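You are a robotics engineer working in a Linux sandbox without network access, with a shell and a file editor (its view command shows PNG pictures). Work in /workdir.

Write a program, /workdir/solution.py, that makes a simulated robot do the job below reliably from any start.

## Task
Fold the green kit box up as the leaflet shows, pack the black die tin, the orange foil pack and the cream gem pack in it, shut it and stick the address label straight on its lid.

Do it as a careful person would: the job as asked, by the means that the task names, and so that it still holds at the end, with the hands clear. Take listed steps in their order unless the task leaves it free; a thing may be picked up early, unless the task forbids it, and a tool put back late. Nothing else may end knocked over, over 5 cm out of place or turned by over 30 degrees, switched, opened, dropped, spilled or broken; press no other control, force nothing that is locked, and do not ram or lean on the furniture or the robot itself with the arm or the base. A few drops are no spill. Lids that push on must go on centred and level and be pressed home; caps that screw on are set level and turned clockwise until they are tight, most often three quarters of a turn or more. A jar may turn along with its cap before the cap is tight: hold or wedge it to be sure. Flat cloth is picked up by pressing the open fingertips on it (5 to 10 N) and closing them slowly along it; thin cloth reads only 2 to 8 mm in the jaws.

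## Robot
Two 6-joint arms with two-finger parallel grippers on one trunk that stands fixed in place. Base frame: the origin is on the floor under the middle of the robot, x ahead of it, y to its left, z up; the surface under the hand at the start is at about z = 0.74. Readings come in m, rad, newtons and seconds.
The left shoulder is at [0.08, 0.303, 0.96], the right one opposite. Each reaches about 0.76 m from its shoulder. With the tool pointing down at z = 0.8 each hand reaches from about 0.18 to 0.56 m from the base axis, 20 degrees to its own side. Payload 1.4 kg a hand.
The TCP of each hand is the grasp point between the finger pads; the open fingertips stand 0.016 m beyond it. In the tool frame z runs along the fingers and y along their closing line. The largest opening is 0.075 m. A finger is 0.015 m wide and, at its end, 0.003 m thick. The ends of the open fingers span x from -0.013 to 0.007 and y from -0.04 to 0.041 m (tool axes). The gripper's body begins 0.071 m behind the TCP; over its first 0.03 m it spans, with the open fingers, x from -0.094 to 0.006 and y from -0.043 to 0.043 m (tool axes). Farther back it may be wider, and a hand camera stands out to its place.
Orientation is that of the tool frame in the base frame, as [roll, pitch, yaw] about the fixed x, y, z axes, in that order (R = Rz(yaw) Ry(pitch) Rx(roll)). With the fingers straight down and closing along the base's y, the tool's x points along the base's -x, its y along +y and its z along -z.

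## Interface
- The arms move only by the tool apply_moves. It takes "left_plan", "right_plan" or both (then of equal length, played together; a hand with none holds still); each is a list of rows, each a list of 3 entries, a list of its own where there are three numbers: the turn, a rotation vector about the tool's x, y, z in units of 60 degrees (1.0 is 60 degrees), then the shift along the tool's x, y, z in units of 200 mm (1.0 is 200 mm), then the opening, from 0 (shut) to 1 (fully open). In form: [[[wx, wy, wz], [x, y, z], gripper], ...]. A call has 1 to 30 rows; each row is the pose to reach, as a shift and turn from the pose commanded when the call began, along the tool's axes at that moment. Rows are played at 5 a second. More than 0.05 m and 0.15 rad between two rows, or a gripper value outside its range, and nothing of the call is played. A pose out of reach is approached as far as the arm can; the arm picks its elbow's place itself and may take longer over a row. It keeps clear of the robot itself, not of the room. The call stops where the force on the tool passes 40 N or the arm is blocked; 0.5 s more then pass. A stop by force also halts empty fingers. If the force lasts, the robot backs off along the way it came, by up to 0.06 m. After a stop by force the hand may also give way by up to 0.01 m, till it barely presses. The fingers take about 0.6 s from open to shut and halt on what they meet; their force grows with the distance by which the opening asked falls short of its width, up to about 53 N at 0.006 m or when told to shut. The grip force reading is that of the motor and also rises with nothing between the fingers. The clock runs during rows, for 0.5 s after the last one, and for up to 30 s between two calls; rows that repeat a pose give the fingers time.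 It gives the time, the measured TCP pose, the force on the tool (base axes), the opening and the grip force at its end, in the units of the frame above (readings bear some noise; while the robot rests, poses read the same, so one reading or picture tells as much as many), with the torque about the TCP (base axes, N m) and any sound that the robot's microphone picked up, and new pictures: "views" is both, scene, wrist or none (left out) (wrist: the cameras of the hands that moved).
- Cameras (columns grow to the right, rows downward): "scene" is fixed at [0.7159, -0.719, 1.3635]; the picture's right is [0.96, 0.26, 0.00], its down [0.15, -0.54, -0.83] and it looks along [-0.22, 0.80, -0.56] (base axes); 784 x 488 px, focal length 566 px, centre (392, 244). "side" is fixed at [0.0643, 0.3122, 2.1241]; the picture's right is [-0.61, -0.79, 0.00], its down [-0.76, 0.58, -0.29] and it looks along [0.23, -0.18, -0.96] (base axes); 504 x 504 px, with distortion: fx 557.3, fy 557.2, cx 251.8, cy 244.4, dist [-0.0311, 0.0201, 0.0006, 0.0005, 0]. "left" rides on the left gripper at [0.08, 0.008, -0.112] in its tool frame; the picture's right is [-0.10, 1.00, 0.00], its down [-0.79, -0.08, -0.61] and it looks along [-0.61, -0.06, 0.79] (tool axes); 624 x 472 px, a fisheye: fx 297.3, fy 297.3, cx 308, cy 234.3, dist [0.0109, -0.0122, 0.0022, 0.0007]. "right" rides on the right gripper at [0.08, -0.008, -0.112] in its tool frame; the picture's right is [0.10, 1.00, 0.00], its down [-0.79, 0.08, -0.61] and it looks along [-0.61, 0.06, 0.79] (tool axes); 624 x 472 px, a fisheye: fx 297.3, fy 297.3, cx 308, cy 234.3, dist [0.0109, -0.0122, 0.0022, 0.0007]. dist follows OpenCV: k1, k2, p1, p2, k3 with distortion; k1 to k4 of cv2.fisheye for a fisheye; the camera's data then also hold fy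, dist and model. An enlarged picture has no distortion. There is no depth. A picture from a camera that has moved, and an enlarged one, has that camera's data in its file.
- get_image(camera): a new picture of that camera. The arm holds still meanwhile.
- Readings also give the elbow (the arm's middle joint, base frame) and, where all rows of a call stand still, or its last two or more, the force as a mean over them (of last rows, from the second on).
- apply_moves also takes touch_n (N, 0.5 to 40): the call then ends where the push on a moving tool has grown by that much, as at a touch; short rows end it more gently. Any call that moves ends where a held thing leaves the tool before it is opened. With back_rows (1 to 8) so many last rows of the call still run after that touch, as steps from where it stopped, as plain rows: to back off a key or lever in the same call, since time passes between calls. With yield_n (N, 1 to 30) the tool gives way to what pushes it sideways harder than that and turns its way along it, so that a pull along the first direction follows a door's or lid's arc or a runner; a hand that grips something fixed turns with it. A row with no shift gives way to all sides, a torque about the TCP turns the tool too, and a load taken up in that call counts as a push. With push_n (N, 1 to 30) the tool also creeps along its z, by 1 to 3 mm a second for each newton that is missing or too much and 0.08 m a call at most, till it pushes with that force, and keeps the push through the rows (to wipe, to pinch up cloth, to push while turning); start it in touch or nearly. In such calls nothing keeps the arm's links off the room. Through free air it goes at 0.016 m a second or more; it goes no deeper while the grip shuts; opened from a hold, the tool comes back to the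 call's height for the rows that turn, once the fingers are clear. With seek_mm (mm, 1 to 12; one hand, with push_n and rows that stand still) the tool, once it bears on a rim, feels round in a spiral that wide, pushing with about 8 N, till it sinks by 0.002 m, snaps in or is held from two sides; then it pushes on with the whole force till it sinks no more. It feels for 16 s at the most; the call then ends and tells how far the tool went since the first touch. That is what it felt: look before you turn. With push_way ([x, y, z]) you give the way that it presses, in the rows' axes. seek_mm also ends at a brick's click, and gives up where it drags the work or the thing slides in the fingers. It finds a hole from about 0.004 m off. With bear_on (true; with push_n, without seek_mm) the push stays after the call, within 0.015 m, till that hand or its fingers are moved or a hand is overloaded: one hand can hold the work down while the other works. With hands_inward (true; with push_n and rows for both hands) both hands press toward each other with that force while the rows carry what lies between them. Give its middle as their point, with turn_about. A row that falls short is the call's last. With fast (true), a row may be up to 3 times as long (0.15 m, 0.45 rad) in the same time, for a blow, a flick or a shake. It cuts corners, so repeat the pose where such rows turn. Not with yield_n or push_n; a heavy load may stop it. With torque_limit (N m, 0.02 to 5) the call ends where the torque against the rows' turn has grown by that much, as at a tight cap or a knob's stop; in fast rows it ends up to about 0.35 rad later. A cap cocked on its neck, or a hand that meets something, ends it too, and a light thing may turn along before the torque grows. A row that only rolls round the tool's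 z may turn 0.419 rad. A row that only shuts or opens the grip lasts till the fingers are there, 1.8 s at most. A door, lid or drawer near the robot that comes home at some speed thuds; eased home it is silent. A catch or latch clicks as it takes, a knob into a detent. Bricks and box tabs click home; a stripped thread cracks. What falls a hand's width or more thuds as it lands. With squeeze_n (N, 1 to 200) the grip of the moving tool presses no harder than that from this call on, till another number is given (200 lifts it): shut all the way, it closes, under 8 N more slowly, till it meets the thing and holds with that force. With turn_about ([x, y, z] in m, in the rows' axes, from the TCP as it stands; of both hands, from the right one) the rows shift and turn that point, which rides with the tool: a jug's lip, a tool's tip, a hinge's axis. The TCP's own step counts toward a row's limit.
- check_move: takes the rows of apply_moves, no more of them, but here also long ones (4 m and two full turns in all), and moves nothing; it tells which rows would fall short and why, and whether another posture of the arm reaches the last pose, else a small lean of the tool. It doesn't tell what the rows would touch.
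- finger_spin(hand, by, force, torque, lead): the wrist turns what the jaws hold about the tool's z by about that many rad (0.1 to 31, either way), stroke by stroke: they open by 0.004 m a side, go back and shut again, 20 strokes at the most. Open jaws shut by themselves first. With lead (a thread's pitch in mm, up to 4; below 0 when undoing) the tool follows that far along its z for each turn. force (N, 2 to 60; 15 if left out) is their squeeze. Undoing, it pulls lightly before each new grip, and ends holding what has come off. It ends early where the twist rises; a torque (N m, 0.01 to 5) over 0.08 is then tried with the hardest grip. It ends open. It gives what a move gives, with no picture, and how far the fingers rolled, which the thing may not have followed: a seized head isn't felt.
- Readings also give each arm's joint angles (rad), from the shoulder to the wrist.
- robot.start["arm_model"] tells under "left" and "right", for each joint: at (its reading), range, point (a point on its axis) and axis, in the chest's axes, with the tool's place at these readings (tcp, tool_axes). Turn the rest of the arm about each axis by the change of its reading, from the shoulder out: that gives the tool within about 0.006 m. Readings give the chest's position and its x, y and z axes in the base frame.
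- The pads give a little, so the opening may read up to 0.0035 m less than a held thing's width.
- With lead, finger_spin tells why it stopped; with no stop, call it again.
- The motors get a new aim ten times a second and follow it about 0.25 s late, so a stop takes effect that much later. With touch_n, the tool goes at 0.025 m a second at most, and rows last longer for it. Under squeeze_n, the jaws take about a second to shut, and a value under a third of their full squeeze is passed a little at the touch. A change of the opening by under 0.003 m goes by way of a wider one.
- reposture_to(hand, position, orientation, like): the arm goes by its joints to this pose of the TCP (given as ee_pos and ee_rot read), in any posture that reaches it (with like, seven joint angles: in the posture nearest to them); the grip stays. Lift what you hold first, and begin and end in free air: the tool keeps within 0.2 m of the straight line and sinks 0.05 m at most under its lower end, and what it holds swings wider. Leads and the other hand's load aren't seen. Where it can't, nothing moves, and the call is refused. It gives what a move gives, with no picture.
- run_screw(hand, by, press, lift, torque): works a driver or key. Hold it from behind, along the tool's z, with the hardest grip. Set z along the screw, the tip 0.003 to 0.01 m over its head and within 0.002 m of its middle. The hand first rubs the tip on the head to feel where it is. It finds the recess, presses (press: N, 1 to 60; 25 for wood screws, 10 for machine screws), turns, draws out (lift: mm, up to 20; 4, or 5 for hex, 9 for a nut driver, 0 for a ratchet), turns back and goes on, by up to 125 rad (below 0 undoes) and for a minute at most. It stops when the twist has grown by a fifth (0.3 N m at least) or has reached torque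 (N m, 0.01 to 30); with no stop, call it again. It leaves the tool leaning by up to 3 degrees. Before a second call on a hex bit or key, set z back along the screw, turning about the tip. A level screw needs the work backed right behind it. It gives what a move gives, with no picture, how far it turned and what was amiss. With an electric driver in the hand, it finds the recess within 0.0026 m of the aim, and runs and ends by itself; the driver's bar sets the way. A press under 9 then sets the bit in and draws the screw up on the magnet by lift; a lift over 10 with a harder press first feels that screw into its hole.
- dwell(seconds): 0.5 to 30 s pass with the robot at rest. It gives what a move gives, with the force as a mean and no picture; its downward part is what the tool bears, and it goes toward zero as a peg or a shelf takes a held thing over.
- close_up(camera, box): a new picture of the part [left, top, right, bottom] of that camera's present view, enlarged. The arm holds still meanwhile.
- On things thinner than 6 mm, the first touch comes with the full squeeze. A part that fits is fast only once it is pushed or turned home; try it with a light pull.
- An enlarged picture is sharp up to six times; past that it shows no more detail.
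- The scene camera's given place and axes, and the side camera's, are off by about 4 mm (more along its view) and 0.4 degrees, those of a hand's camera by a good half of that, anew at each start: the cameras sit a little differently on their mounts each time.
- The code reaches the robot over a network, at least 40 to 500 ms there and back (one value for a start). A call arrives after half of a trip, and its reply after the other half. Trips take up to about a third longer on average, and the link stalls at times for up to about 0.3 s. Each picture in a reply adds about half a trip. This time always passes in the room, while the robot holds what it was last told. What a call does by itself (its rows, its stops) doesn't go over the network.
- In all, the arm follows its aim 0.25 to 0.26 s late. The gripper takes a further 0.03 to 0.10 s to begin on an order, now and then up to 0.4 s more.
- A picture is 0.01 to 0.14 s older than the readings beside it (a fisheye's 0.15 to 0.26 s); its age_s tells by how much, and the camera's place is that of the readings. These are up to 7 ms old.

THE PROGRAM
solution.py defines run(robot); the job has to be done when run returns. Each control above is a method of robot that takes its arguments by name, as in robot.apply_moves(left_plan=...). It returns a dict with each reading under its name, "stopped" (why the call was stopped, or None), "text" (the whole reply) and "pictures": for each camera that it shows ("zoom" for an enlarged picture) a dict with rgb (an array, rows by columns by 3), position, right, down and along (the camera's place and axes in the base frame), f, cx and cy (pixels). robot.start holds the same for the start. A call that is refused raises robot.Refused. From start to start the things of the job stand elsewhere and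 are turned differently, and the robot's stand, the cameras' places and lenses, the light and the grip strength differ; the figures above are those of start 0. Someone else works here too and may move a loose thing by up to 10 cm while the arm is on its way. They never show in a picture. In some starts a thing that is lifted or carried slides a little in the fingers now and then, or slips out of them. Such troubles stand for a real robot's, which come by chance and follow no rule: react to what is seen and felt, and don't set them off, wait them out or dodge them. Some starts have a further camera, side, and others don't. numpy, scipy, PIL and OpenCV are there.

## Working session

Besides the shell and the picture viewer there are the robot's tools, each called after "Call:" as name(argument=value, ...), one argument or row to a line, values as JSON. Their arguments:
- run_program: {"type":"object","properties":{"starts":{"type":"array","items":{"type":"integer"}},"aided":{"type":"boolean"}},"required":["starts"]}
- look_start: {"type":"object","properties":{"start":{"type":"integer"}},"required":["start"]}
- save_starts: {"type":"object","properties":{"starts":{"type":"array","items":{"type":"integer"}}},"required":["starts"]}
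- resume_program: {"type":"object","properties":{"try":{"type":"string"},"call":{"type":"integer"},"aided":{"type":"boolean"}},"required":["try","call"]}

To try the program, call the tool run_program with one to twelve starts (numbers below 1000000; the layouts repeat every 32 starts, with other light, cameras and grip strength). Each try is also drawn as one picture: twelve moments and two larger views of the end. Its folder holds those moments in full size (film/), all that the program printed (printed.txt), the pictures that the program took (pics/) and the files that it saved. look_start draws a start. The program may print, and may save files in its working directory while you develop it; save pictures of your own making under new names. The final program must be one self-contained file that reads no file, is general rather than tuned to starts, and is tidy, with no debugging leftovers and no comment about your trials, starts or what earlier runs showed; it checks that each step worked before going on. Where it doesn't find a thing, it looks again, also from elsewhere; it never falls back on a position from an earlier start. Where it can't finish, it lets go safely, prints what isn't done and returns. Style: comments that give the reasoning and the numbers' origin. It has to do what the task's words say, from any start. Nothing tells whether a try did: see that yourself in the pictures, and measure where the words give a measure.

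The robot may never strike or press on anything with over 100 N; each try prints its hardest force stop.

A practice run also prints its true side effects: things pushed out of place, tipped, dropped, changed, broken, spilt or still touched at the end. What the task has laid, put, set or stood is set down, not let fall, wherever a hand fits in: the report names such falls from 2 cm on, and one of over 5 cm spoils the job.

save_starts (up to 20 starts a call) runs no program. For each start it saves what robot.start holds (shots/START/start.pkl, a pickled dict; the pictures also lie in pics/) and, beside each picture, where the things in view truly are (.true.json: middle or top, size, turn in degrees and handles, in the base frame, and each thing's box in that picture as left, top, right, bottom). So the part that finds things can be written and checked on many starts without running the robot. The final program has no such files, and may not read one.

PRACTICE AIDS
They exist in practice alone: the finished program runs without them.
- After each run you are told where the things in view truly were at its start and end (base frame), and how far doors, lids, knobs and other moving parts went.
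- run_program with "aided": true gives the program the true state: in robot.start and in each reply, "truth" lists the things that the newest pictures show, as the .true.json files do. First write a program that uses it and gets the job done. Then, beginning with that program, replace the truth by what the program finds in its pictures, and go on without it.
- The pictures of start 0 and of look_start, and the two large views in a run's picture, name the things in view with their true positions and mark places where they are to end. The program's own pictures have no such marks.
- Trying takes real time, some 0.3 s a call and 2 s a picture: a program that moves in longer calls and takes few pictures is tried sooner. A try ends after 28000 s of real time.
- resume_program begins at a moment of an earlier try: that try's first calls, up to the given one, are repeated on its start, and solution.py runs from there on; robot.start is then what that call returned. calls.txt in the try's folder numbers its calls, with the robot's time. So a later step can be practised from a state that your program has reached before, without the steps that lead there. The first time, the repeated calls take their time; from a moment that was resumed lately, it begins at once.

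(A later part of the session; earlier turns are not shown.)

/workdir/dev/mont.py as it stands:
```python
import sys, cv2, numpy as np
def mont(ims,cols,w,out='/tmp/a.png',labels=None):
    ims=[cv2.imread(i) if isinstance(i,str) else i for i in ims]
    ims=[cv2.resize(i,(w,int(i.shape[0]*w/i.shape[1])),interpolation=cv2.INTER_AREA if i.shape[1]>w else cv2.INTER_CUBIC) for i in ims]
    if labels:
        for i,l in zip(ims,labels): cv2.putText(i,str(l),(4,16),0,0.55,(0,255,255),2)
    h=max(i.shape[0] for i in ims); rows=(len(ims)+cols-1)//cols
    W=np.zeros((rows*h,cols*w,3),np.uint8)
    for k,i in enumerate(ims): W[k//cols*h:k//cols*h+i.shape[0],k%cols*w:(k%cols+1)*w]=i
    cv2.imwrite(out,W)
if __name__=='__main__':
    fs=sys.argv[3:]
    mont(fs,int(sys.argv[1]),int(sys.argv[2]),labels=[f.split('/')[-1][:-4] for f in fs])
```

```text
start 25: the program ran to its end; ended at 892 s after 501 calls; force stops 0; side effects: kit label is still touched; kit box lid is still touched; kit box flap is still touched; kit box left dust is still touched; picture: runs/102_start25/film.png
truly, at the start (base frame, m): green kit box middle [0.538, -0.037, 0.741], turned 134.0 degrees; black die tin middle [0.41, 0.268, 0.757], turned 128.0 degrees; green kit box inside top [0.535, -0.04, 0.743], turned 134.0 degrees; orange foil pack middle [0.489, 0.321, 0.758], turned 124.0 degrees; cream gem pack middle [0.563, 0.371, 0.757], turned 120.0 degrees; address label middle [0.514, -0.469, 0.815], turned -108.0 degrees; green kit box right inner wall middle [0.393, 0.113, 0.741], turned to 0.0 degrees (shut 90.0, open 0.0); green kit box right wall top middle [0.419, 0.086, 0.741], turned to 0.0 degrees (shut 90.0, open 0.0); green kit box right outer wall middle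 [0.446, 0.059, 0.741], turned to 0.0 degrees (shut 90.0, open 0.0); green kit box right lid wing middle [0.322, -0.088, 0.741], turned to 0.0 degrees (shut 90.0, open 0.0); green kit box right back ear middle [0.385, -0.015, 0.741], turned to 0.0 degrees (shut 90.0, open 0.0); green kit box right front ear middle [0.521, 0.117, 0.741], turned to -0.0 degrees (shut 90.0, open 0.0); green kit box lid middle [0.401, -0.169, 0.741], turned to 0.0 degrees (shut 90.0, open 0.0); green kit box tuck flap middle [0.335, -0.232, 0.741], turned to -0.0 degrees (shut 90.0, open 0.0); green kit box back wall middle [0.469, -0.104, 0.741], turned to -0.0 degrees (shut 90.0, open 0.0); kit goods board middle [0.489, 0.321, 0.744], turned 124.0 degrees
truly, at the end (base frame, m): green kit box middle [0.262, 0.366, 0.759], turned -87.0 degrees; black die tin middle [0.231, 0.327, 0.736], turned 93.0 degrees; green kit box inside top [0.265, 0.365, 0.762], turned -87.0 degrees; orange foil pack middle [0.278, 0.329, 0.77], turned 99.0 degrees; cream gem pack middle [0.23, 0.393, 0.759], turned -8.0 degrees; address label middle [0.216, 0.034, 0.839], turned 0.0 degrees; green kit box left lid wing middle [0.218, 0.403, 0.854], turned to 147.3 degrees (shut 90.0, open 0.0); green kit box left wall top middle [0.22, 0.438, 0.841], turned to 93.9 degrees (shut 90.0, open 0.0); green kit box left back ear middle [0.269, 0.443, 0.834], turned to 89.5 degrees (shut 90.0, open 0.0); green kit box left inner wall middle [0.238, 0.444, 0.813], turned to 85.5 degrees (shut 90.0, open 0.0); green kit box left outer wall middle [0.238, 0.451, 0.815], turned to 89.6 degrees (shut 90.0, open 0.0); green kit box lid middle [0.222, 0.337, 0.849], turned to 62.3 degrees (shut 90.0, open 0.0); green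 kit box left front ear middle [0.21, 0.452, 0.795], turned to 89.5 degrees (shut 90.0, open 0.0); green kit box back wall middle [0.298, 0.349, 0.821], turned to 85.0 degrees (shut 90.0, open 0.0); green kit box tuck flap middle [0.168, 0.342, 0.818], turned to 100.8 degrees (shut 90.0, open 0.0); green kit box front wall middle [0.192, 0.363, 0.753], turned to 89.4 degrees (shut 90.0, open 0.0)
truly, parts that move: green kit box right inner wall turns from 90 (shut) to 0 (open) degrees: 0 at the start, -0.1 to 139.8 on the way, 92.6 at the end; green kit box right wall top turns from 90 (shut) to 0 (open) degrees: 0 at the start, -1.3 to 88.7 on the way, 86.9 at the end; green kit box right outer wall turns from 90 (shut) to 0 (open) degrees: 0 at the start, -0.1 to 90.4 on the way, 89.6 at the end; green kit box right lid wing turns from 90 (shut) to 0 (open) degrees: 0 at the start, 0 to 157.4 on the way, 88.9 at the end; green kit box right back ear turns from 90 (shut) to 0 (open) degrees: 0 at the start, 0 to 151.5 on the way, 89.5 at the end; green kit box right front ear turns from 90 (shut) to 0 (open) degrees: -0 at the start, -57.5 to 164.6 on the way, 89.5 at the end; green kit box lid turns from 90 (shut) to 0 (open) degrees: 0 at the start, -5 to 89.4 on the way, 62.3 at the end; green kit box tuck flap turns from 90 (shut) to 0 (open) degrees: -0 at the start, -0.2 to 118.5 on the way, 100.8 at the end
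Done: find the blank.
Done: turn it to face the robot.
Done: lift the edges of its sides.
Done: raise the front wall.
Done: turn in the ears.
Done: raise the back wall and lock the right side.
Done: lock the left side.
Done: pack the goods.
Done: fold the flap and the wings.
Done: shut the lid.
Stopped: the label is nowhere to be seen.
Not done: stick the label on

start 26: the program ran to its end; ended at 384 s after 245 calls; force stops 0; side effects: none; picture: runs/102_start26/film.png
truly, at the start (base frame, m): green kit box middle [0.461, 0.064, 0.741], turned -145.0 degrees; black die tin middle [0.356, 0.381, 0.757], turned 123.0 degrees; green kit box inside top [0.464, 0.061, 0.743], turned -145.0 degrees; orange foil pack middle [0.44, 0.427, 0.758], turned 119.0 degrees; cream gem pack middle [0.519, 0.47, 0.757], turned 115.0 degrees; address label middle [0.463, -0.3, 0.815], turned -75.0 degrees; kit goods board middle [0.44, 0.427, 0.744], turned 119.0 degrees; green kit box front wall middle [0.407, 0.143, 0.741], turned to 0.0 degrees (shut 90.0, open 0.0); label feeder middle [0.5, -0.29, 0.777], turned -75.0 degrees; green kit box left front ear middle [0.508, 0.212, 0.741], turned to -0.0 degrees (shut 90.0, open 0.0); green kit box right front ear middle [0.307, 0.072, 0.741], turned to -0.0 degrees (shut 90.0, open 0.0); green kit box right lid wing middle [0.478, -0.157, 0.741], turned to 0.0 degrees (shut 90.0, open 0.0); green kit box left outer wall middle [0.571, 0.14, 0.741], turned to 0.0 degrees (shut 90.0, open 0.0); green kit box left wall top middle [0.602, 0.161, 0.741], turned to 0.0 degrees (shut 90.0, open 0.0); green kit box right back ear middle [0.415, -0.084, 0.741], turned to 0.0 degrees (shut 90.0, open 0.0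); green kit box right outer wall middle [0.352, -0.012, 0.741], turned to 0.0 degrees (shut 90.0, open 0.0)
truly, at the end (base frame, m): green kit box middle [0.402, 0.056, 0.741], turned -95.0 degrees; black die tin middle [0.352, 0.386, 0.757], turned 121.0 degrees; green kit box inside top [0.406, 0.055, 0.743], turned -95.0 degrees; orange foil pack middle [0.437, 0.429, 0.758], turned 117.0 degrees; cream gem pack middle [0.516, 0.471, 0.757], turned 114.0 degrees; address label middle [0.463, -0.299, 0.815], turned -75.0 degrees; green kit box right inner wall middle [0.383, -0.151, 0.75], turned to 14.3 degrees (shut 90.0, open 0.0); green kit box left inner wall middle [0.422, 0.262, 0.75], turned to 15.2 degrees (shut 90.0, open 0.0); green kit box right wall top middle [0.386, -0.115, 0.742], turned to -0.8 degrees (shut 90.0, open 0.0); green kit box left front ear middle [0.377, 0.156, 0.775], turned to 84.2 degrees (shut 90.0, open 0.0); green kit box left wall top middle [0.418, 0.226, 0.742], turned to -0.8 degrees (shut 90.0, open 0.0); green kit box right front ear middle [0.359, -0.038, 0.775], turned to 85.4 degrees (shut 90.0, open 0.0); green kit box right outer wall middle [0.39, -0.077, 0.742], turned to 0.1 degrees (shut 90.0, open 0.0); green kit box left outer wall middle [0.415, 0.188, 0.742], turned to 0.1 degrees (shut 90.0, open 0.0); green kit box right back ear middle [0.485, -0.075, 0.745], turned to 7.6 degrees (shut 90.0, open 0.0); green kit box left back ear middle [0.508, 0.168, 0.746], turned to 9.6 degrees (shut 90.0, open 0.0)
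truly, parts that move: green kit box front wall turns from 90 (shut) to 0 (open) degrees: 0 at the start, 0 to 152.5 on the way, 88.5 at the end; green kit box left front ear turns from 90 (shut) to 0 (open) degrees: -0 at the start, -49.7 to 166 on the way, 84.2 at the end; green kit box right front ear turns from 90 (shut) to 0 (open) degrees: -0 at the start, -49.7 to 162.7 on the way, 85.4 at the end; green kit box right lid wing turns from 90 (shut) to 0 (open) degrees: 0 at the start, 0 to 0.2 on the way, 0.2 at the end; green kit box left outer wall turns from 90 (shut) to 0 (open) degrees: 0 at the start, -0.1 to 0.4 on the way, 0.1 at the end; green kit box left wall top turns from 90 (shut) to 0 (open) degrees: 0 at the start, -1 to 0.8 on the way, -0.8 at the end; green kit box right back ear turns from 90 (shut) to 0 (open) degrees: 0 at the start, 0 to 33.9 on the way, 7.6 at the end; green kit box right outer wall turns from 90 (shut) to 0 (open) degrees: 0 at the start, -0.1 to 0.2 on the way, 0.1 at the end
Done: find the blank.
Done: turn it to face the robot.
Done: lift the edges of its sides.
Done: raise the front wall.
Stopped: the right back ear stays at 9 degrees and needs over 84.
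Not done: turn in the ears; raise the back wall and lock the right side; lock the left side; pack the goods; fold the flap and the wings; shut the lid; stick the label on

start 27: the program ran to its end; ended at 563 s after 305 calls; force stops 5, the hardest at 45 N; side effects: none; picture: runs/102_start27/film.png
truly, at the start (base frame, m): green kit box middle [0.395, 0.016, 0.741], turned -54.0 degrees; black die tin middle [0.398, 0.33, 0.757], turned -179.0 degrees; green kit box inside top [0.399, 0.019, 0.743], turned -54.0 degrees; orange foil pack middle [0.404, 0.425, 0.758], turned 177.0 degrees; cream gem pack middle [0.409, 0.515, 0.757], turned 173.0 degrees; address label middle [0.424, -0.272, 0.815], turned -115.0 degrees; green kit box left back ear middle [0.399, 0.171, 0.741], turned to 0.0 degrees (shut 90.0, open 0.0); label feeder middle [0.459, -0.288, 0.777], turned -115.0 degrees; green kit box left inner wall middle [0.272, 0.184, 0.741], turned to 0.0 degrees (shut 90.0, open 0.0); green kit box left lid wing middle [0.482, 0.22, 0.741], turned to 0.0 degrees (shut 90.0, open 0.0); kit goods board middle [0.404, 0.425, 0.744], turned 177.0 degrees; green kit box left wall top middle [0.294, 0.154, 0.741], turned to 0.0 degrees (shut 90.0, open 0.0); green kit box left outer wall middle [0.317, 0.123, 0.741], turned to 0.0 degrees (shut 90.0, open 0.0); green kit box back wall middle [0.473, 0.073, 0.741], turned to -0.0 degrees (shut 90.0, open 0.0); green kit box lid middle [0.549, 0.129, 0.741], turned to 0.0 degrees (shut 90.0, open 0.0); green kit box right front ear middle [0.392, -0.139, 0.741], turned to -0.0 degrees (shut 90.0, open 0.0)
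truly, at the end (base frame, m): green kit box middle [0.389, 0.028, 0.742], turned -94.0 degrees; black die tin middle [0.399, 0.331, 0.757], turned -179.0 degrees; green kit box inside top [0.393, 0.028, 0.743], turned -94.0 degrees; orange foil pack middle [0.404, 0.426, 0.758], turned 177.0 degrees; cream gem pack middle [0.409, 0.515, 0.757], turned 173.0 degrees; address label middle [0.384, -0.256, 0.779], turned -115.0 degrees; green kit box right inner wall middle [0.374, -0.178, 0.751], turned to 15.6 degrees (shut 90.0, open 0.0); green kit box left inner wall middle [0.405, 0.235, 0.751], turned to 15.5 degrees (shut 90.0, open 0.0); green kit box right wall top middle [0.376, -0.142, 0.742], turned to 0.4 degrees (shut 90.0, open 0.0); green kit box left front ear middle [0.362, 0.127, 0.775], turned to 87.9 degrees (shut 90.0, open 0.0); green kit box left wall top middle [0.402, 0.199, 0.742], turned to 0.0 degrees (shut 90.0, open 0.0); green kit box right front ear middle [0.347, -0.066, 0.775], turned to 85.2 degrees (shut 90.0, open 0.0); green kit box right outer wall middle [0.379, -0.104, 0.742], turned to 0.0 degrees (shut 90.0, open 0.0); green kit box left outer wall middle [0.399, 0.161, 0.742], turned to 0.0 degrees (shut 90.0, open 0.0); label feeder middle [0.458, -0.289, 0.777], turned -115.0 degrees; green kit box right back ear middle [0.474, -0.1, 0.747], turned to 11.4 degrees (shut 90.0, open 0.0)
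truly, parts that move: green kit box left back ear turns from 90 (shut) to 0 (open) degrees: 0 at the start, -0.5 to 36.4 on the way, 12.7 at the end; green kit box left inner wall turns from 90 (shut) to 0 (open) degrees: 0 at the start, 0 to 41.2 on the way, 15.5 at the end; green kit box left lid wing turns from 90 (shut) to 0 (open) degrees: 0 at the start, 0 to 0.2 on the way, 0.2 at the end; green kit box left wall top turns from 90 (shut) to 0 (open) degrees: 0 at the start, -1 to 0.9 on the way, 0 at the end; green kit box left outer wall turns from 90 (shut) to 0 (open) degrees: 0 at the start, -0.1 to 0.4 on the way, 0 at the end; green kit box back wall turns from 90 (shut) to 0 (open) degrees: -0 at the start, -0.1 to -0 on the way, 0 at the end; green kit box lid turns from 90 (shut) to 0 (open) degrees: 0 at the start, 0 to 0.1 on the way, -0 at the end; green kit box right front ear turns from 90 (shut) to 0 (open) degrees: -0 at the start, -40.3 to 165 on the way, 85.2 at the end
Done: find the blank.
Done: turn it to face the robot.
Done: lift the edges of its sides.
Done: raise the front wall.
Trouble with the right back ear: stopped in row 9 (right hand): the force on the tool passed its limit at 40 N (the readings are from after the stop); the commanded pose is now the measured one.
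Trouble with the right back ear: stopped in row 4 (right hand): the force on the tool passed its limit at 43 N (the readings are from after the stop); the commanded pose is now the measured one.
Trouble with the right back ear: stopped in row 9 (right hand): the force on the tool passed its limit at 40 N (the readings are from after the stop); the commanded pose is now the measured one.
Trouble with the right back ear: stopped in row 4 (right hand): the force on the tool passed its limit at 44 N (the readings are from after the stop); the commanded pose is now the measured one.
Trouble with the right back ear: stopped in row 4 (right hand): the force on the tool passed its limit at 45 N (the readings are from after the stop); the commanded pose is now the measured one.
Stopped: the right back ear stays at 11 degrees and needs over 84.
Not done: turn in the ears; raise the back wall and lock the right side; lock the left side; pack the goods; fold the flap and the wings; shut the lid; stick the label on

start 28: the program ran to its end; ended at 879 s after 489 calls; force stops 0; side effects: none; picture: runs/102_start28/film.png
truly, at the start (base frame, m): green kit box middle [0.335, -0.145, 0.741], turned -48.0 degrees; black die tin middle [0.426, 0.486, 0.757], turned -16.0 degrees; green kit box inside top [0.338, -0.142, 0.743], turned -48.0 degrees; orange foil pack middle [0.394, 0.396, 0.758], turned -20.0 degrees; cream gem pack middle [0.364, 0.312, 0.757], turned -23.0 degrees; address label middle [0.354, -0.404, 0.815], turned -113.0 degrees; green kit box left outer wall middle [0.245, -0.046, 0.741], turned to -0.0 degrees (shut 90.0, open 0.0); green kit box left wall top middle [0.22, -0.018, 0.741], turned to 0.0 degrees (shut 90.0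, open 0.0); green kit box left back ear middle [0.322, 0.01, 0.741], turned to 0.0 degrees (shut 90.0, open 0.0); green kit box left inner wall middle [0.195, 0.009, 0.741], turned to 0.0 degrees (shut 90.0, open 0.0); green kit box left front ear middle [0.182, -0.118, 0.741], turned to -0.0 degrees (shut 90.0, open 0.0); green kit box back wall middle [0.406, -0.08, 0.741], turned to -0.0 degrees (shut 90.0, open 0.0); kit goods board middle [0.394, 0.396, 0.744], turned -20.0 degrees; green kit box front wall middle [0.264, -0.209, 0.741], turned to 0.0 degrees (shut 90.0, open 0.0); green kit box left lid wing middle [0.4, 0.067, 0.741], turned to 0.0 degrees (shut 90.0, open 0.0); green kit box lid middle [0.476, -0.017, 0.741], turned to 0.0 degrees (shut 90.0, open 0.0)
truly, at the end (base frame, m): green kit box middle [0.384, -0.023, 0.741], turned -91.0 degrees; black die tin middle [0.362, -0.051, 0.751], turned -89.0 degrees; cream gem pack middle [0.369, 0.029, 0.751], turned -180.0 degrees; address label middle [0.391, -0.021, 0.81], turned -2.0 degrees; green kit box right wall top middle [0.382, -0.118, 0.811], turned to 89.3 degrees (shut 90.0, open 0.0); green kit box left wall top middle [0.386, 0.072, 0.811], turned to 86.9 degrees (shut 90.0, open 0.0); green kit box left front ear middle [0.352, 0.073, 0.775], turned to 89.5 degrees (shut 90.0, open 0.0); green kit box left outer wall middle [0.386, 0.076, 0.776], turned to 89.6 degrees (shut 90.0, open 0.0); green kit box right outer wall middle [0.381, -0.121, 0.776], turned to 89.6 degrees (shut 90.0, open 0.0); green kit box right front ear middle [0.348, -0.117, 0.775], turned to 89.5 degrees (shut 90.0, open 0.0); green kit box left inner wall middle [0.386, 0.068, 0.777], turned to 92.5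 degrees (shut 90.0, open 0.0); green kit box right inner wall middle [0.382, -0.114, 0.777], turned to 90.1 degrees (shut 90.0, open 0.0); green kit box left lid wing middle [0.394, 0.064, 0.782], turned to 89.2 degrees (shut 90.0, open 0.0); green kit box right lid wing middle [0.39, -0.109, 0.782], turned to 91.5 degrees (shut 90.0, open 0.0); green kit box right back ear middle [0.418, -0.119, 0.777], turned to 89.5 degrees (shut 90.0, open 0.0); green kit box left back ear middle [0.423, 0.071, 0.777], turned to 89.5 degrees (shut 90.0, open 0.0)
truly, parts that move: green kit box left outer wall turns from 90 (shut) to 0 (open) degrees: -0 at the start, -0.1 to 90.4 on the way, 89.6 at the end; green kit box left wall top turns from 90 (shut) to 0 (open) degrees: 0 at the start, -0.9 to 88.3 on the way, 86.9 at the end; green kit box left back ear turns from 90 (shut) to 0 (open) degrees: 0 at the start, 0 to 152.8 on the way, 89.5 at the end; green kit box left inner wall turns from 90 (shut) to 0 (open) degrees: 0 at the start, 0 to 137.2 on the way, 92.5 at the end; green kit box left front ear turns from 90 (shut) to 0 (open) degrees: -0 at the start, -53.2 to 166.2 on the way, 89.5 at the end; green kit box back wall turns from 90 (shut) to 0 (open) degrees: -0 at the start, -0.1 to 89.7 on the way, 84.8 at the end; green kit box front wall turns from 90 (shut) to 0 (open) degrees: 0 at the start, 0 to 153.5 on the way, 90.2 at the end; green kit box left lid wing turns from 90 (shut) to 0 (open) degrees: 0 at the start, 0 to 153.1 on the way, 89.2 at the end
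Done: find the blank.
Done: turn it to face the robot.
Done: lift the edges of its sides.
Done: raise the front wall.
Done: turn in the ears.
Done: raise the back wall and lock the right side.
Done: lock the left side.
Trouble with the die tin: stopped in row 7 (left hand): the held thing left the tool; the commanded pose is now the measured one.
Done: pack the goods.
Done: fold the flap and the wings.
Done: shut the lid.
Done: stick the label on.
The box is folded, packed, shut and labelled.

start 29: the program ran to its end; ended at 787 s after 513 calls; force stops 0; side effects: none; picture: runs/102_start29/film.png
truly, at the start (base frame, m): green kit box middle [0.379, -0.026, 0.741], turned -83.0 degrees; black die tin middle [0.502, 0.383, 0.757], turned -82.0 degrees; green kit box inside top [0.383, -0.025, 0.743], turned -83.0 degrees; orange foil pack middle [0.407, 0.377, 0.758], turned -86.0 degrees; cream gem pack middle [0.317, 0.371, 0.757], turned -90.0 degrees; address label middle [0.457, -0.334, 0.815], turned -95.0 degrees; green kit box front wall middle [0.284, -0.037, 0.741], turned to 0.0 degrees (shut 90.0, open 0.0); green kit box left inner wall middle [0.355, 0.181, 0.741], turned to 0.0 degrees (shut 90.0, open 0.0); green kit box left wall top middle [0.359, 0.144, 0.741], turned to 0.0 degrees (shut 90.0, open 0.0); green kit box left outer wall middle [0.364, 0.106, 0.741], turned to 0.0 degrees (shut 90.0, open 0.0); green kit box right front ear middle [0.299, -0.158, 0.741], turned to -0.0 degrees (shut 90.0, open 0.0); green kit box left front ear middle [0.271, 0.085, 0.741], turned to -0.0 degrees (shut 90.0, open 0.0); kit goods board middle [0.407, 0.377, 0.744], turned -86.0 degrees; green kit box right outer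 wall middle [0.394, -0.158, 0.741], turned to 0.0 degrees (shut 90.0, open 0.0); green kit box left back ear middle [0.459, 0.107, 0.741], turned to 0.0 degrees (shut 90.0, open 0.0); green kit box right wall top middle [0.399, -0.196, 0.741], turned to 0.0 degrees (shut 90.0, open 0.0)
truly, at the end (base frame, m): green kit box middle [0.387, 0.018, 0.741], turned -92.0 degrees; black die tin middle [0.37, 0.0, 0.751], turned 89.0 degrees; green kit box inside top [0.391, 0.018, 0.743], turned -92.0 degrees; orange foil pack middle [0.428, -0.001, 0.752], turned 86.0 degrees; cream gem pack middle [0.373, 0.07, 0.751], turned 179.0 degrees; address label middle [0.395, 0.018, 0.81], turned -2.0 degrees; green kit box left wall top middle [0.39, 0.113, 0.811], turned to 88.0 degrees (shut 90.0, open 0.0); green kit box right wall top middle [0.385, -0.078, 0.811], turned to 89.0 degrees (shut 90.0, open 0.0); green kit box left front ear middle [0.357, 0.114, 0.774], turned to 89.6 degrees (shut 90.0, open 0.0); green kit box left outer wall middle [0.39, 0.116, 0.776], turned to 89.6 degrees (shut 90.0, open 0.0); green kit box right outer wall middle [0.385, -0.081, 0.776], turned to 89.6 degrees (shut 90.0, open 0.0); green kit box right front ear middle [0.351, -0.076, 0.774], turned to 89.6 degrees (shut 90.0, open 0.0); green kit box left inner wall middle [0.39, 0.109, 0.777], turned to 91.4 degrees (shut 90.0, open 0.0); green kit box right inner wall middle [0.385, -0.074, 0.777], turned to 90.4 degrees (shut 90.0, open 0.0); green kit box left lid wing middle [0.399, 0.105, 0.782], turned to 89.2 degrees (shut 90.0, open 0.0); green kit box right lid wing middle [0.394, -0.069, 0.782], turned to 90.5 degrees (shut 90.0, open 0.0)
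truly, parts that move: green kit box front wall turns from 90 (shut) to 0 (open) degrees: 0 at the start, 0 to 152.3 on the way, 90.6 at the end; green kit box left inner wall turns from 90 (shut) to 0 (open) degrees: 0 at the start, 0 to 137.2 on the way, 91.4 at the end; green kit box left wall top turns from 90 (shut) to 0 (open) degrees: 0 at the start, -1.3 to 88.6 on the way, 88 at the end; green kit box left outer wall turns from 90 (shut) to 0 (open) degrees: 0 at the start, -0.1 to 90.4 on the way, 89.6 at the end; green kit box right front ear turns from 90 (shut) to 0 (open) degrees: -0 at the start, -49 to 164 on the way, 89.6 at the end; green kit box left front ear turns from 90 (shut) to 0 (open) degrees: -0 at the start, -49 to 166.2 on the way, 89.6 at the end; green kit box right outer wall turns from 90 (shut) to 0 (open) degrees: 0 at the start, -0.1 to 90.4 on the way, 89.6 at the end; green kit box left back ear turns from 90 (shut) to 0 (open) degrees: 0 at the start, 0 to 151.2 on the way, 89.5 at the end
Done: find the blank.
Done: turn it to face the robot.
Done: lift the edges of its sides.
Done: raise the front wall.
Done: turn in the ears.
Done: raise the back wall and lock the right side.
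Done: lock the left side.
Done: pack the goods.
Done: fold the flap and the wings.
Done: shut the lid.
Done: stick the label on.
The box is folded, packed, shut and labelled.

start 30: the program ran to its end; ended at 834 s after 578 calls; force stops 0; side effects: none; picture: runs/102_start30/film.png
truly, at the start (base frame, m): green kit box middle [0.452, -0.153, 0.741], turned 3.0 degrees; black die tin middle [0.299, 0.281, 0.757], turned 166.0 degrees; green kit box inside top [0.452, -0.149, 0.743], turned 3.0 degrees; orange foil pack middle [0.328, 0.371, 0.758], turned 162.0 degrees; cream gem pack middle [0.356, 0.457, 0.757], turned 158.0 degrees; address label middle [0.347, -0.446, 0.815], turned -63.0 degrees; green kit box left outer wall middle [0.319, -0.16, 0.741], turned to 0.0 degrees (shut 90.0, open 0.0); green kit box left wall top middle [0.281, -0.162, 0.741], turned to 0.0 degrees (shut 90.0, open 0.0); green kit box left back ear middle [0.324, -0.065, 0.741], turned to 0.0 degrees (shut 90.0, open 0.0); green kit box left inner wall middle [0.244, -0.164, 0.741], turned to 0.0 degrees (shut 90.0, open 0.0); green kit box left front ear middle [0.335, -0.254, 0.741], turned to -0.0 degrees (shut 90.0, open 0.0); green kit box back wall middle [0.447, -0.057, 0.741], turned to -0.0 degrees (shut 90.0, open 0.0); green kit box left lid wing middle [0.329, 0.032, 0.741], turned to 0.0 degrees (shut 90.0, open 0.0); green kit box front wall middle [0.457, -0.248, 0.741], turned to 0.0 degrees (shut 90.0, open 0.0); green kit box lid middle [0.441, 0.038, 0.741], turned to 0.0 degrees (shut 90.0, open 0.0); green kit box tuck flap middle [0.436, 0.128, 0.741], turned to -0.0 degrees (shut 90.0, open 0.0)
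truly, at the end (base frame, m): green kit box middle [0.424, -0.002, 0.741], turned -90.0 degrees; black die tin middle [0.402, -0.026, 0.751], turned 91.0 degrees; green kit box inside top [0.428, -0.002, 0.743], turned -90.0 degrees; cream gem pack middle [0.412, 0.047, 0.751], turned 4.0 degrees; address label middle [0.432, -0.002, 0.81], turned 0.0 degrees; green kit box left wall top middle [0.423, 0.093, 0.811], turned to 88.6 degrees (shut 90.0, open 0.0); green kit box right wall top middle [0.424, -0.097, 0.811], turned to 89.2 degrees (shut 90.0, open 0.0); green kit box left outer wall middle [0.423, 0.097, 0.776], turned to 89.6 degrees (shut 90.0, open 0.0); green kit box left front ear middle [0.39, 0.093, 0.775], turned to 89.5 degrees (shut 90.0, open 0.0); green kit box left inner wall middle [0.423, 0.089, 0.777], turned to 90.8 degrees (shut 90.0, open 0.0); green kit box right outer wall middle [0.424, -0.1, 0.776], turned to 89.6 degrees (shut 90.0, open 0.0); green kit box left lid wing middle [0.432, 0.085, 0.782], turned to 89.8 degrees (shut 90.0, open 0.0); green kit box right inner wall middle [0.424, -0.093, 0.777], turned to 90.2 degrees (shut 90.0, open 0.0); green kit box right lid wing middle [0.433, -0.089, 0.782], turned to 89.2 degrees (shut 90.0, open 0.0); green kit box left back ear middle [0.46, 0.093, 0.777], turned to 89.5 degrees (shut 90.0, open 0.0); green kit box right back ear middle [0.461, -0.097, 0.777], turned to 89.5 degrees (shut 90.0, open 0.0)
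truly, parts that move: green kit box left outer wall turns from 90 (shut) to 0 (open) degrees: 0 at the start, -0.1 to 90.4 on the way, 89.6 at the end; green kit box left wall top turns from 90 (shut) to 0 (open) degrees: 0 at the start, -0.7 to 90 on the way, 88.6 at the end; green kit box left back ear turns from 90 (shut) to 0 (open) degrees: 0 at the start, 0 to 154.1 on the way, 89.5 at the end; green kit box left inner wall turns from 90 (shut) to 0 (open) degrees: 0 at the start, 0 to 137.4 on the way, 90.8 at the end; green kit box left front ear turns from 90 (shut) to 0 (open) degrees: -0 at the start, -53.2 to 165.3 on the way, 89.5 at the end; green kit box back wall turns from 90 (shut) to 0 (open) degrees: -0 at the start, -0.1 to 90.4 on the way, 84.9 at the end; green kit box left lid wing turns from 90 (shut) to 0 (open) degrees: 0 at the start, 0 to 158 on the way, 89.8 at the end; green kit box front wall turns from 90 (shut) to 0 (open) degrees: 0 at the start, 0 to 153.5 on the way, 90.3 at the end
Done: find the blank.
Done: turn it to face the robot.
Done: lift the edges of its sides.
Done: raise the front wall.
Done: turn in the ears.
Done: raise the back wall and lock the right side.
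Done: lock the left side.
Done: pack the goods.
Done: fold the flap and the wings.
Done: shut the lid.
Done: stick the label on.
The box is folded, packed, shut and labelled.

start 31: the program ran to its end; ended at 616 s after 421 calls; force stops 0; side effects: none; picture: runs/102_start31/film.png
truly, at the start (base frame, m): green kit box middle [0.481, -0.025, 0.741], turned 158.0 degrees; black die tin middle [0.535, 0.248, 0.757], turned -89.0 degrees; green kit box inside top [0.479, -0.029, 0.743], turned 158.0 degrees; orange foil pack middle [0.44, 0.253, 0.758], turned -93.0 degrees; cream gem pack middle [0.351, 0.257, 0.757], turned -97.0 degrees; address label middle [0.415, -0.465, 0.815], turned -76.0 degrees; green kit box right front ear middle [0.402, 0.108, 0.741], turned to -0.0 degrees (shut 90.0, open 0.0); kit goods board middle [0.44, 0.253, 0.744], turned -93.0 degrees; green kit box right inner wall middle [0.287, 0.052, 0.741], turned to 0.0 degrees (shut 90.0, open 0.0); green kit box right wall top middle [0.322, 0.038, 0.741], turned to 0.0 degrees (shut 90.0, open 0.0); green kit box right outer wall middle [0.357, 0.024, 0.741], turned to 0.0 degrees (shut 90.0, open 0.0); label feeder middle [0.452, -0.456, 0.777], turned -76.0 degrees; green kit box front wall middle [0.516, 0.064, 0.741], turned to 0.0 degrees (shut 90.0, open 0.0); green kit box tuck flap middle [0.376, -0.287, 0.741], turned to -0.0 degrees (shut 90.0, open 0.0); green kit box right back ear middle [0.332, -0.068, 0.741], turned to 0.0 degrees (shut 90.0, open 0.0); green kit box lid middle [0.41, -0.202, 0.741], turned to 0.0 degrees (shut 90.0, open 0.0)
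truly, at the end (base frame, m): green kit box middle [0.377, -0.022, 0.741], turned -89.0 degrees; black die tin middle [0.355, -0.04, 0.751], turned 92.0 degrees; green kit box inside top [0.381, -0.022, 0.743], turned -89.0 degrees; orange foil pack middle [0.413, -0.04, 0.752], turned -87.0 degrees; cream gem pack middle [0.363, 0.03, 0.751], turned -178.0 degrees; address label middle [0.415, -0.465, 0.815], turned -76.0 degrees; green kit box right wall top middle [0.379, -0.117, 0.811], turned to 88.2 degrees (shut 90.0, open 0.0); green kit box left wall top middle [0.374, 0.074, 0.811], turned to 88.4 degrees (shut 90.0, open 0.0); green kit box right lid wing middle [0.455, -0.133, 0.87], turned to 0.5 degrees (shut 90.0, open 0.0); green kit box left lid wing middle [0.45, 0.093, 0.87], turned to 0.3 degrees (shut 90.0, open 0.0); green kit box right front ear middle [0.344, -0.118, 0.775], turned to 89.5 degrees (shut 90.0, open 0.0); green kit box left front ear middle [0.34, 0.073, 0.775], turned to 89.5 degrees (shut 90.0, open 0.0); green kit box right outer wall middle [0.379, -0.12, 0.776], turned to 89.6 degrees (shut 90.0, open 0.0); green kit box left outer wall middle [0.374, 0.077, 0.776], turned to 89.6 degrees (shut 90.0, open 0.0); green kit box right inner wall middle [0.379, -0.113, 0.777], turned to 91.2 degrees (shut 90.0, open 0.0); green kit box left inner wall middle [0.375, 0.07, 0.777], turned to 91.0 degrees (shut 90.0, open 0.0)
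truly, parts that move: green kit box right front ear turns from 90 (shut) to 0 (open) degrees: -0 at the start, -43.5 to 165.2 on the way, 89.5 at the end; green kit box right inner wall turns from 90 (shut) to 0 (open) degrees: 0 at the start, 0 to 139.9 on the way, 91.2 at the end; green kit box right wall top turns from 90 (shut) to 0 (open) degrees: 0 at the start, -0.7 to 88.5 on the way, 88.2 at the end; green kit box right outer wall turns from 90 (shut) to 0 (open) degrees: 0 at the start, -0.1 to 90.4 on the way, 89.6 at the end; green kit box front wall turns from 90 (shut) to 0 (open) degrees: 0 at the start, 0 to 150.9 on the way, 89 at the end; green kit box tuck flap turns from 90 (shut) to 0 (open) degrees: -0 at the start, -0 to -0 on the way, -0 at the end; green kit box right back ear turns from 90 (shut) to 0 (open) degrees: 0 at the start, 0 to 153 on the way, 89.5 at the end; green kit box lid turns from 90 (shut) to 0 (open) degrees: 0 at the start, -4.7 to 0.1 on the way, -1.4 at the end
Done: find the blank.
Done: turn it to face the robot.
Done: lift the edges of its sides.
Done: raise the front wall.
Done: turn in the ears.
Done: raise the back wall and lock the right side.
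Done: lock the left side.
Stopped: the gem pack is nowhere to be seen.
Not done: pack the goods; fold the flap and the wings; shut the lid; stick the label on
```

```bash
cd /workdir; ls runs/102_start25 runs/102_start25/film; ls runs/102_start25/pics | tail -32 | tr '\n' ' '; sed -n '440,480p' runs/102_start25/calls.txt | tr '\n' ';'
```

```text
runs/102_start25:
calls.txt
film
film.png
pics
printed.txt
solution.py

runs/102_start25/film:
00_0s.png
01_56s.png
02_140s.png
03_203s.png
04_337s.png
05_442s.png
06_528s.png
07_646s.png
08_733s.png
09_781s.png
10_852s.png
11_892s.png
499_scene.json 499_scene.png 502_right.json 502_right.png 505_right.json 505_right.png 508_right.json 508_right.png 515_left.json 515_left.png 516_scene.json 516_scene.png 519_left.json 519_left.png 520_scene.json 520_scene.png 524_left.json 524_left.png 525_right.json 525_right.png 526_scene.json 526_scene.png 529_right.json 529_right.png 532_right.json 532_right.png 535_right.json 535_right.png 538_right.json 538_right.png 541_right.json 541_right.png 440 786.4 s apply_moves;441 787.8 s apply_moves;442 789.7 s apply_moves;443 792.3 s apply_moves;444 793.9 s apply_moves;445 797.9 s apply_moves;446 799.3 s dwell;447 799.6 s get_image;448 800.1 s get_image;449 800.6 s get_image;450 803.0 s apply_moves;451 804.2 s apply_moves;452 810.0 s dwell;453 811.4 s apply_moves;454 813.9 s apply_moves;455 815.2 s dwell;456 815.5 s get_image;457 816.1 s get_image;458 816.5 s get_image;459 822.5 s apply_moves;460 823.8 s dwell;461 824.0 s get_image;462 828.0 s apply_moves;463 829.3 s dwell;464 829.5 s get_image;465 833.4 s apply_moves;466 834.7 s dwell;467 835.1 s get_image;468 837.3 s apply_moves;469 840.0 s apply_moves;470 844.0 s apply_moves;471 848.3 s apply_moves;472 849.9 s apply_moves;473 851.2 s dwell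;474 851.5 s get_image;475 852.0 s get_image;476 853.9 s apply_moves;477 855.2 s dwell;478 855.6 s get_image;479 856.1 s get_image;480 858.1 s apply_moves;
```

```bash
cd /workdir; P=runs/102_start25/pics; ls $P/*.png | tail -32 | xargs -n1 basename | tr '\n' ' '; sed -n '420,440p' runs/102_start25/calls.txt | tr '\n' ';'; python dev/mont.py 3 520 $(ls $P/*scene.png | tail -8) $P/502_right.png
```

```text
452_right.png 453_scene.png 458_left.png 459_right.png 460_scene.png 471_left.png 472_right.png 473_scene.png 477_left.png 478_right.png 479_scene.png 488_left.png 489_right.png 490_scene.png 497_left.png 498_right.png 499_scene.png 502_right.png 505_right.png 508_right.png 515_left.png 516_scene.png 519_left.png 520_scene.png 524_left.png 525_right.png 526_scene.png 529_right.png 532_right.png 535_right.png 538_right.png 541_right.png 420 749.2 s apply_moves;421 750.9 s apply_moves;422 752.5 s apply_moves;423 753.9 s apply_moves;424 755.4 s apply_moves;425 759.1 s dwell;426 761.4 s apply_moves;427 763.0 s apply_moves;428 768.3 s apply_moves;429 769.6 s dwell;430 769.9 s get_image;431 770.4 s get_image;432 770.9 s get_image;433 776.2 s apply_moves;434 778.8 s apply_moves;435 780.1 s dwell;436 780.5 s get_image;437 780.9 s get_image;438 781.4 s get_image;439 784.5 s apply_moves;440 786.4 s apply_moves;
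```

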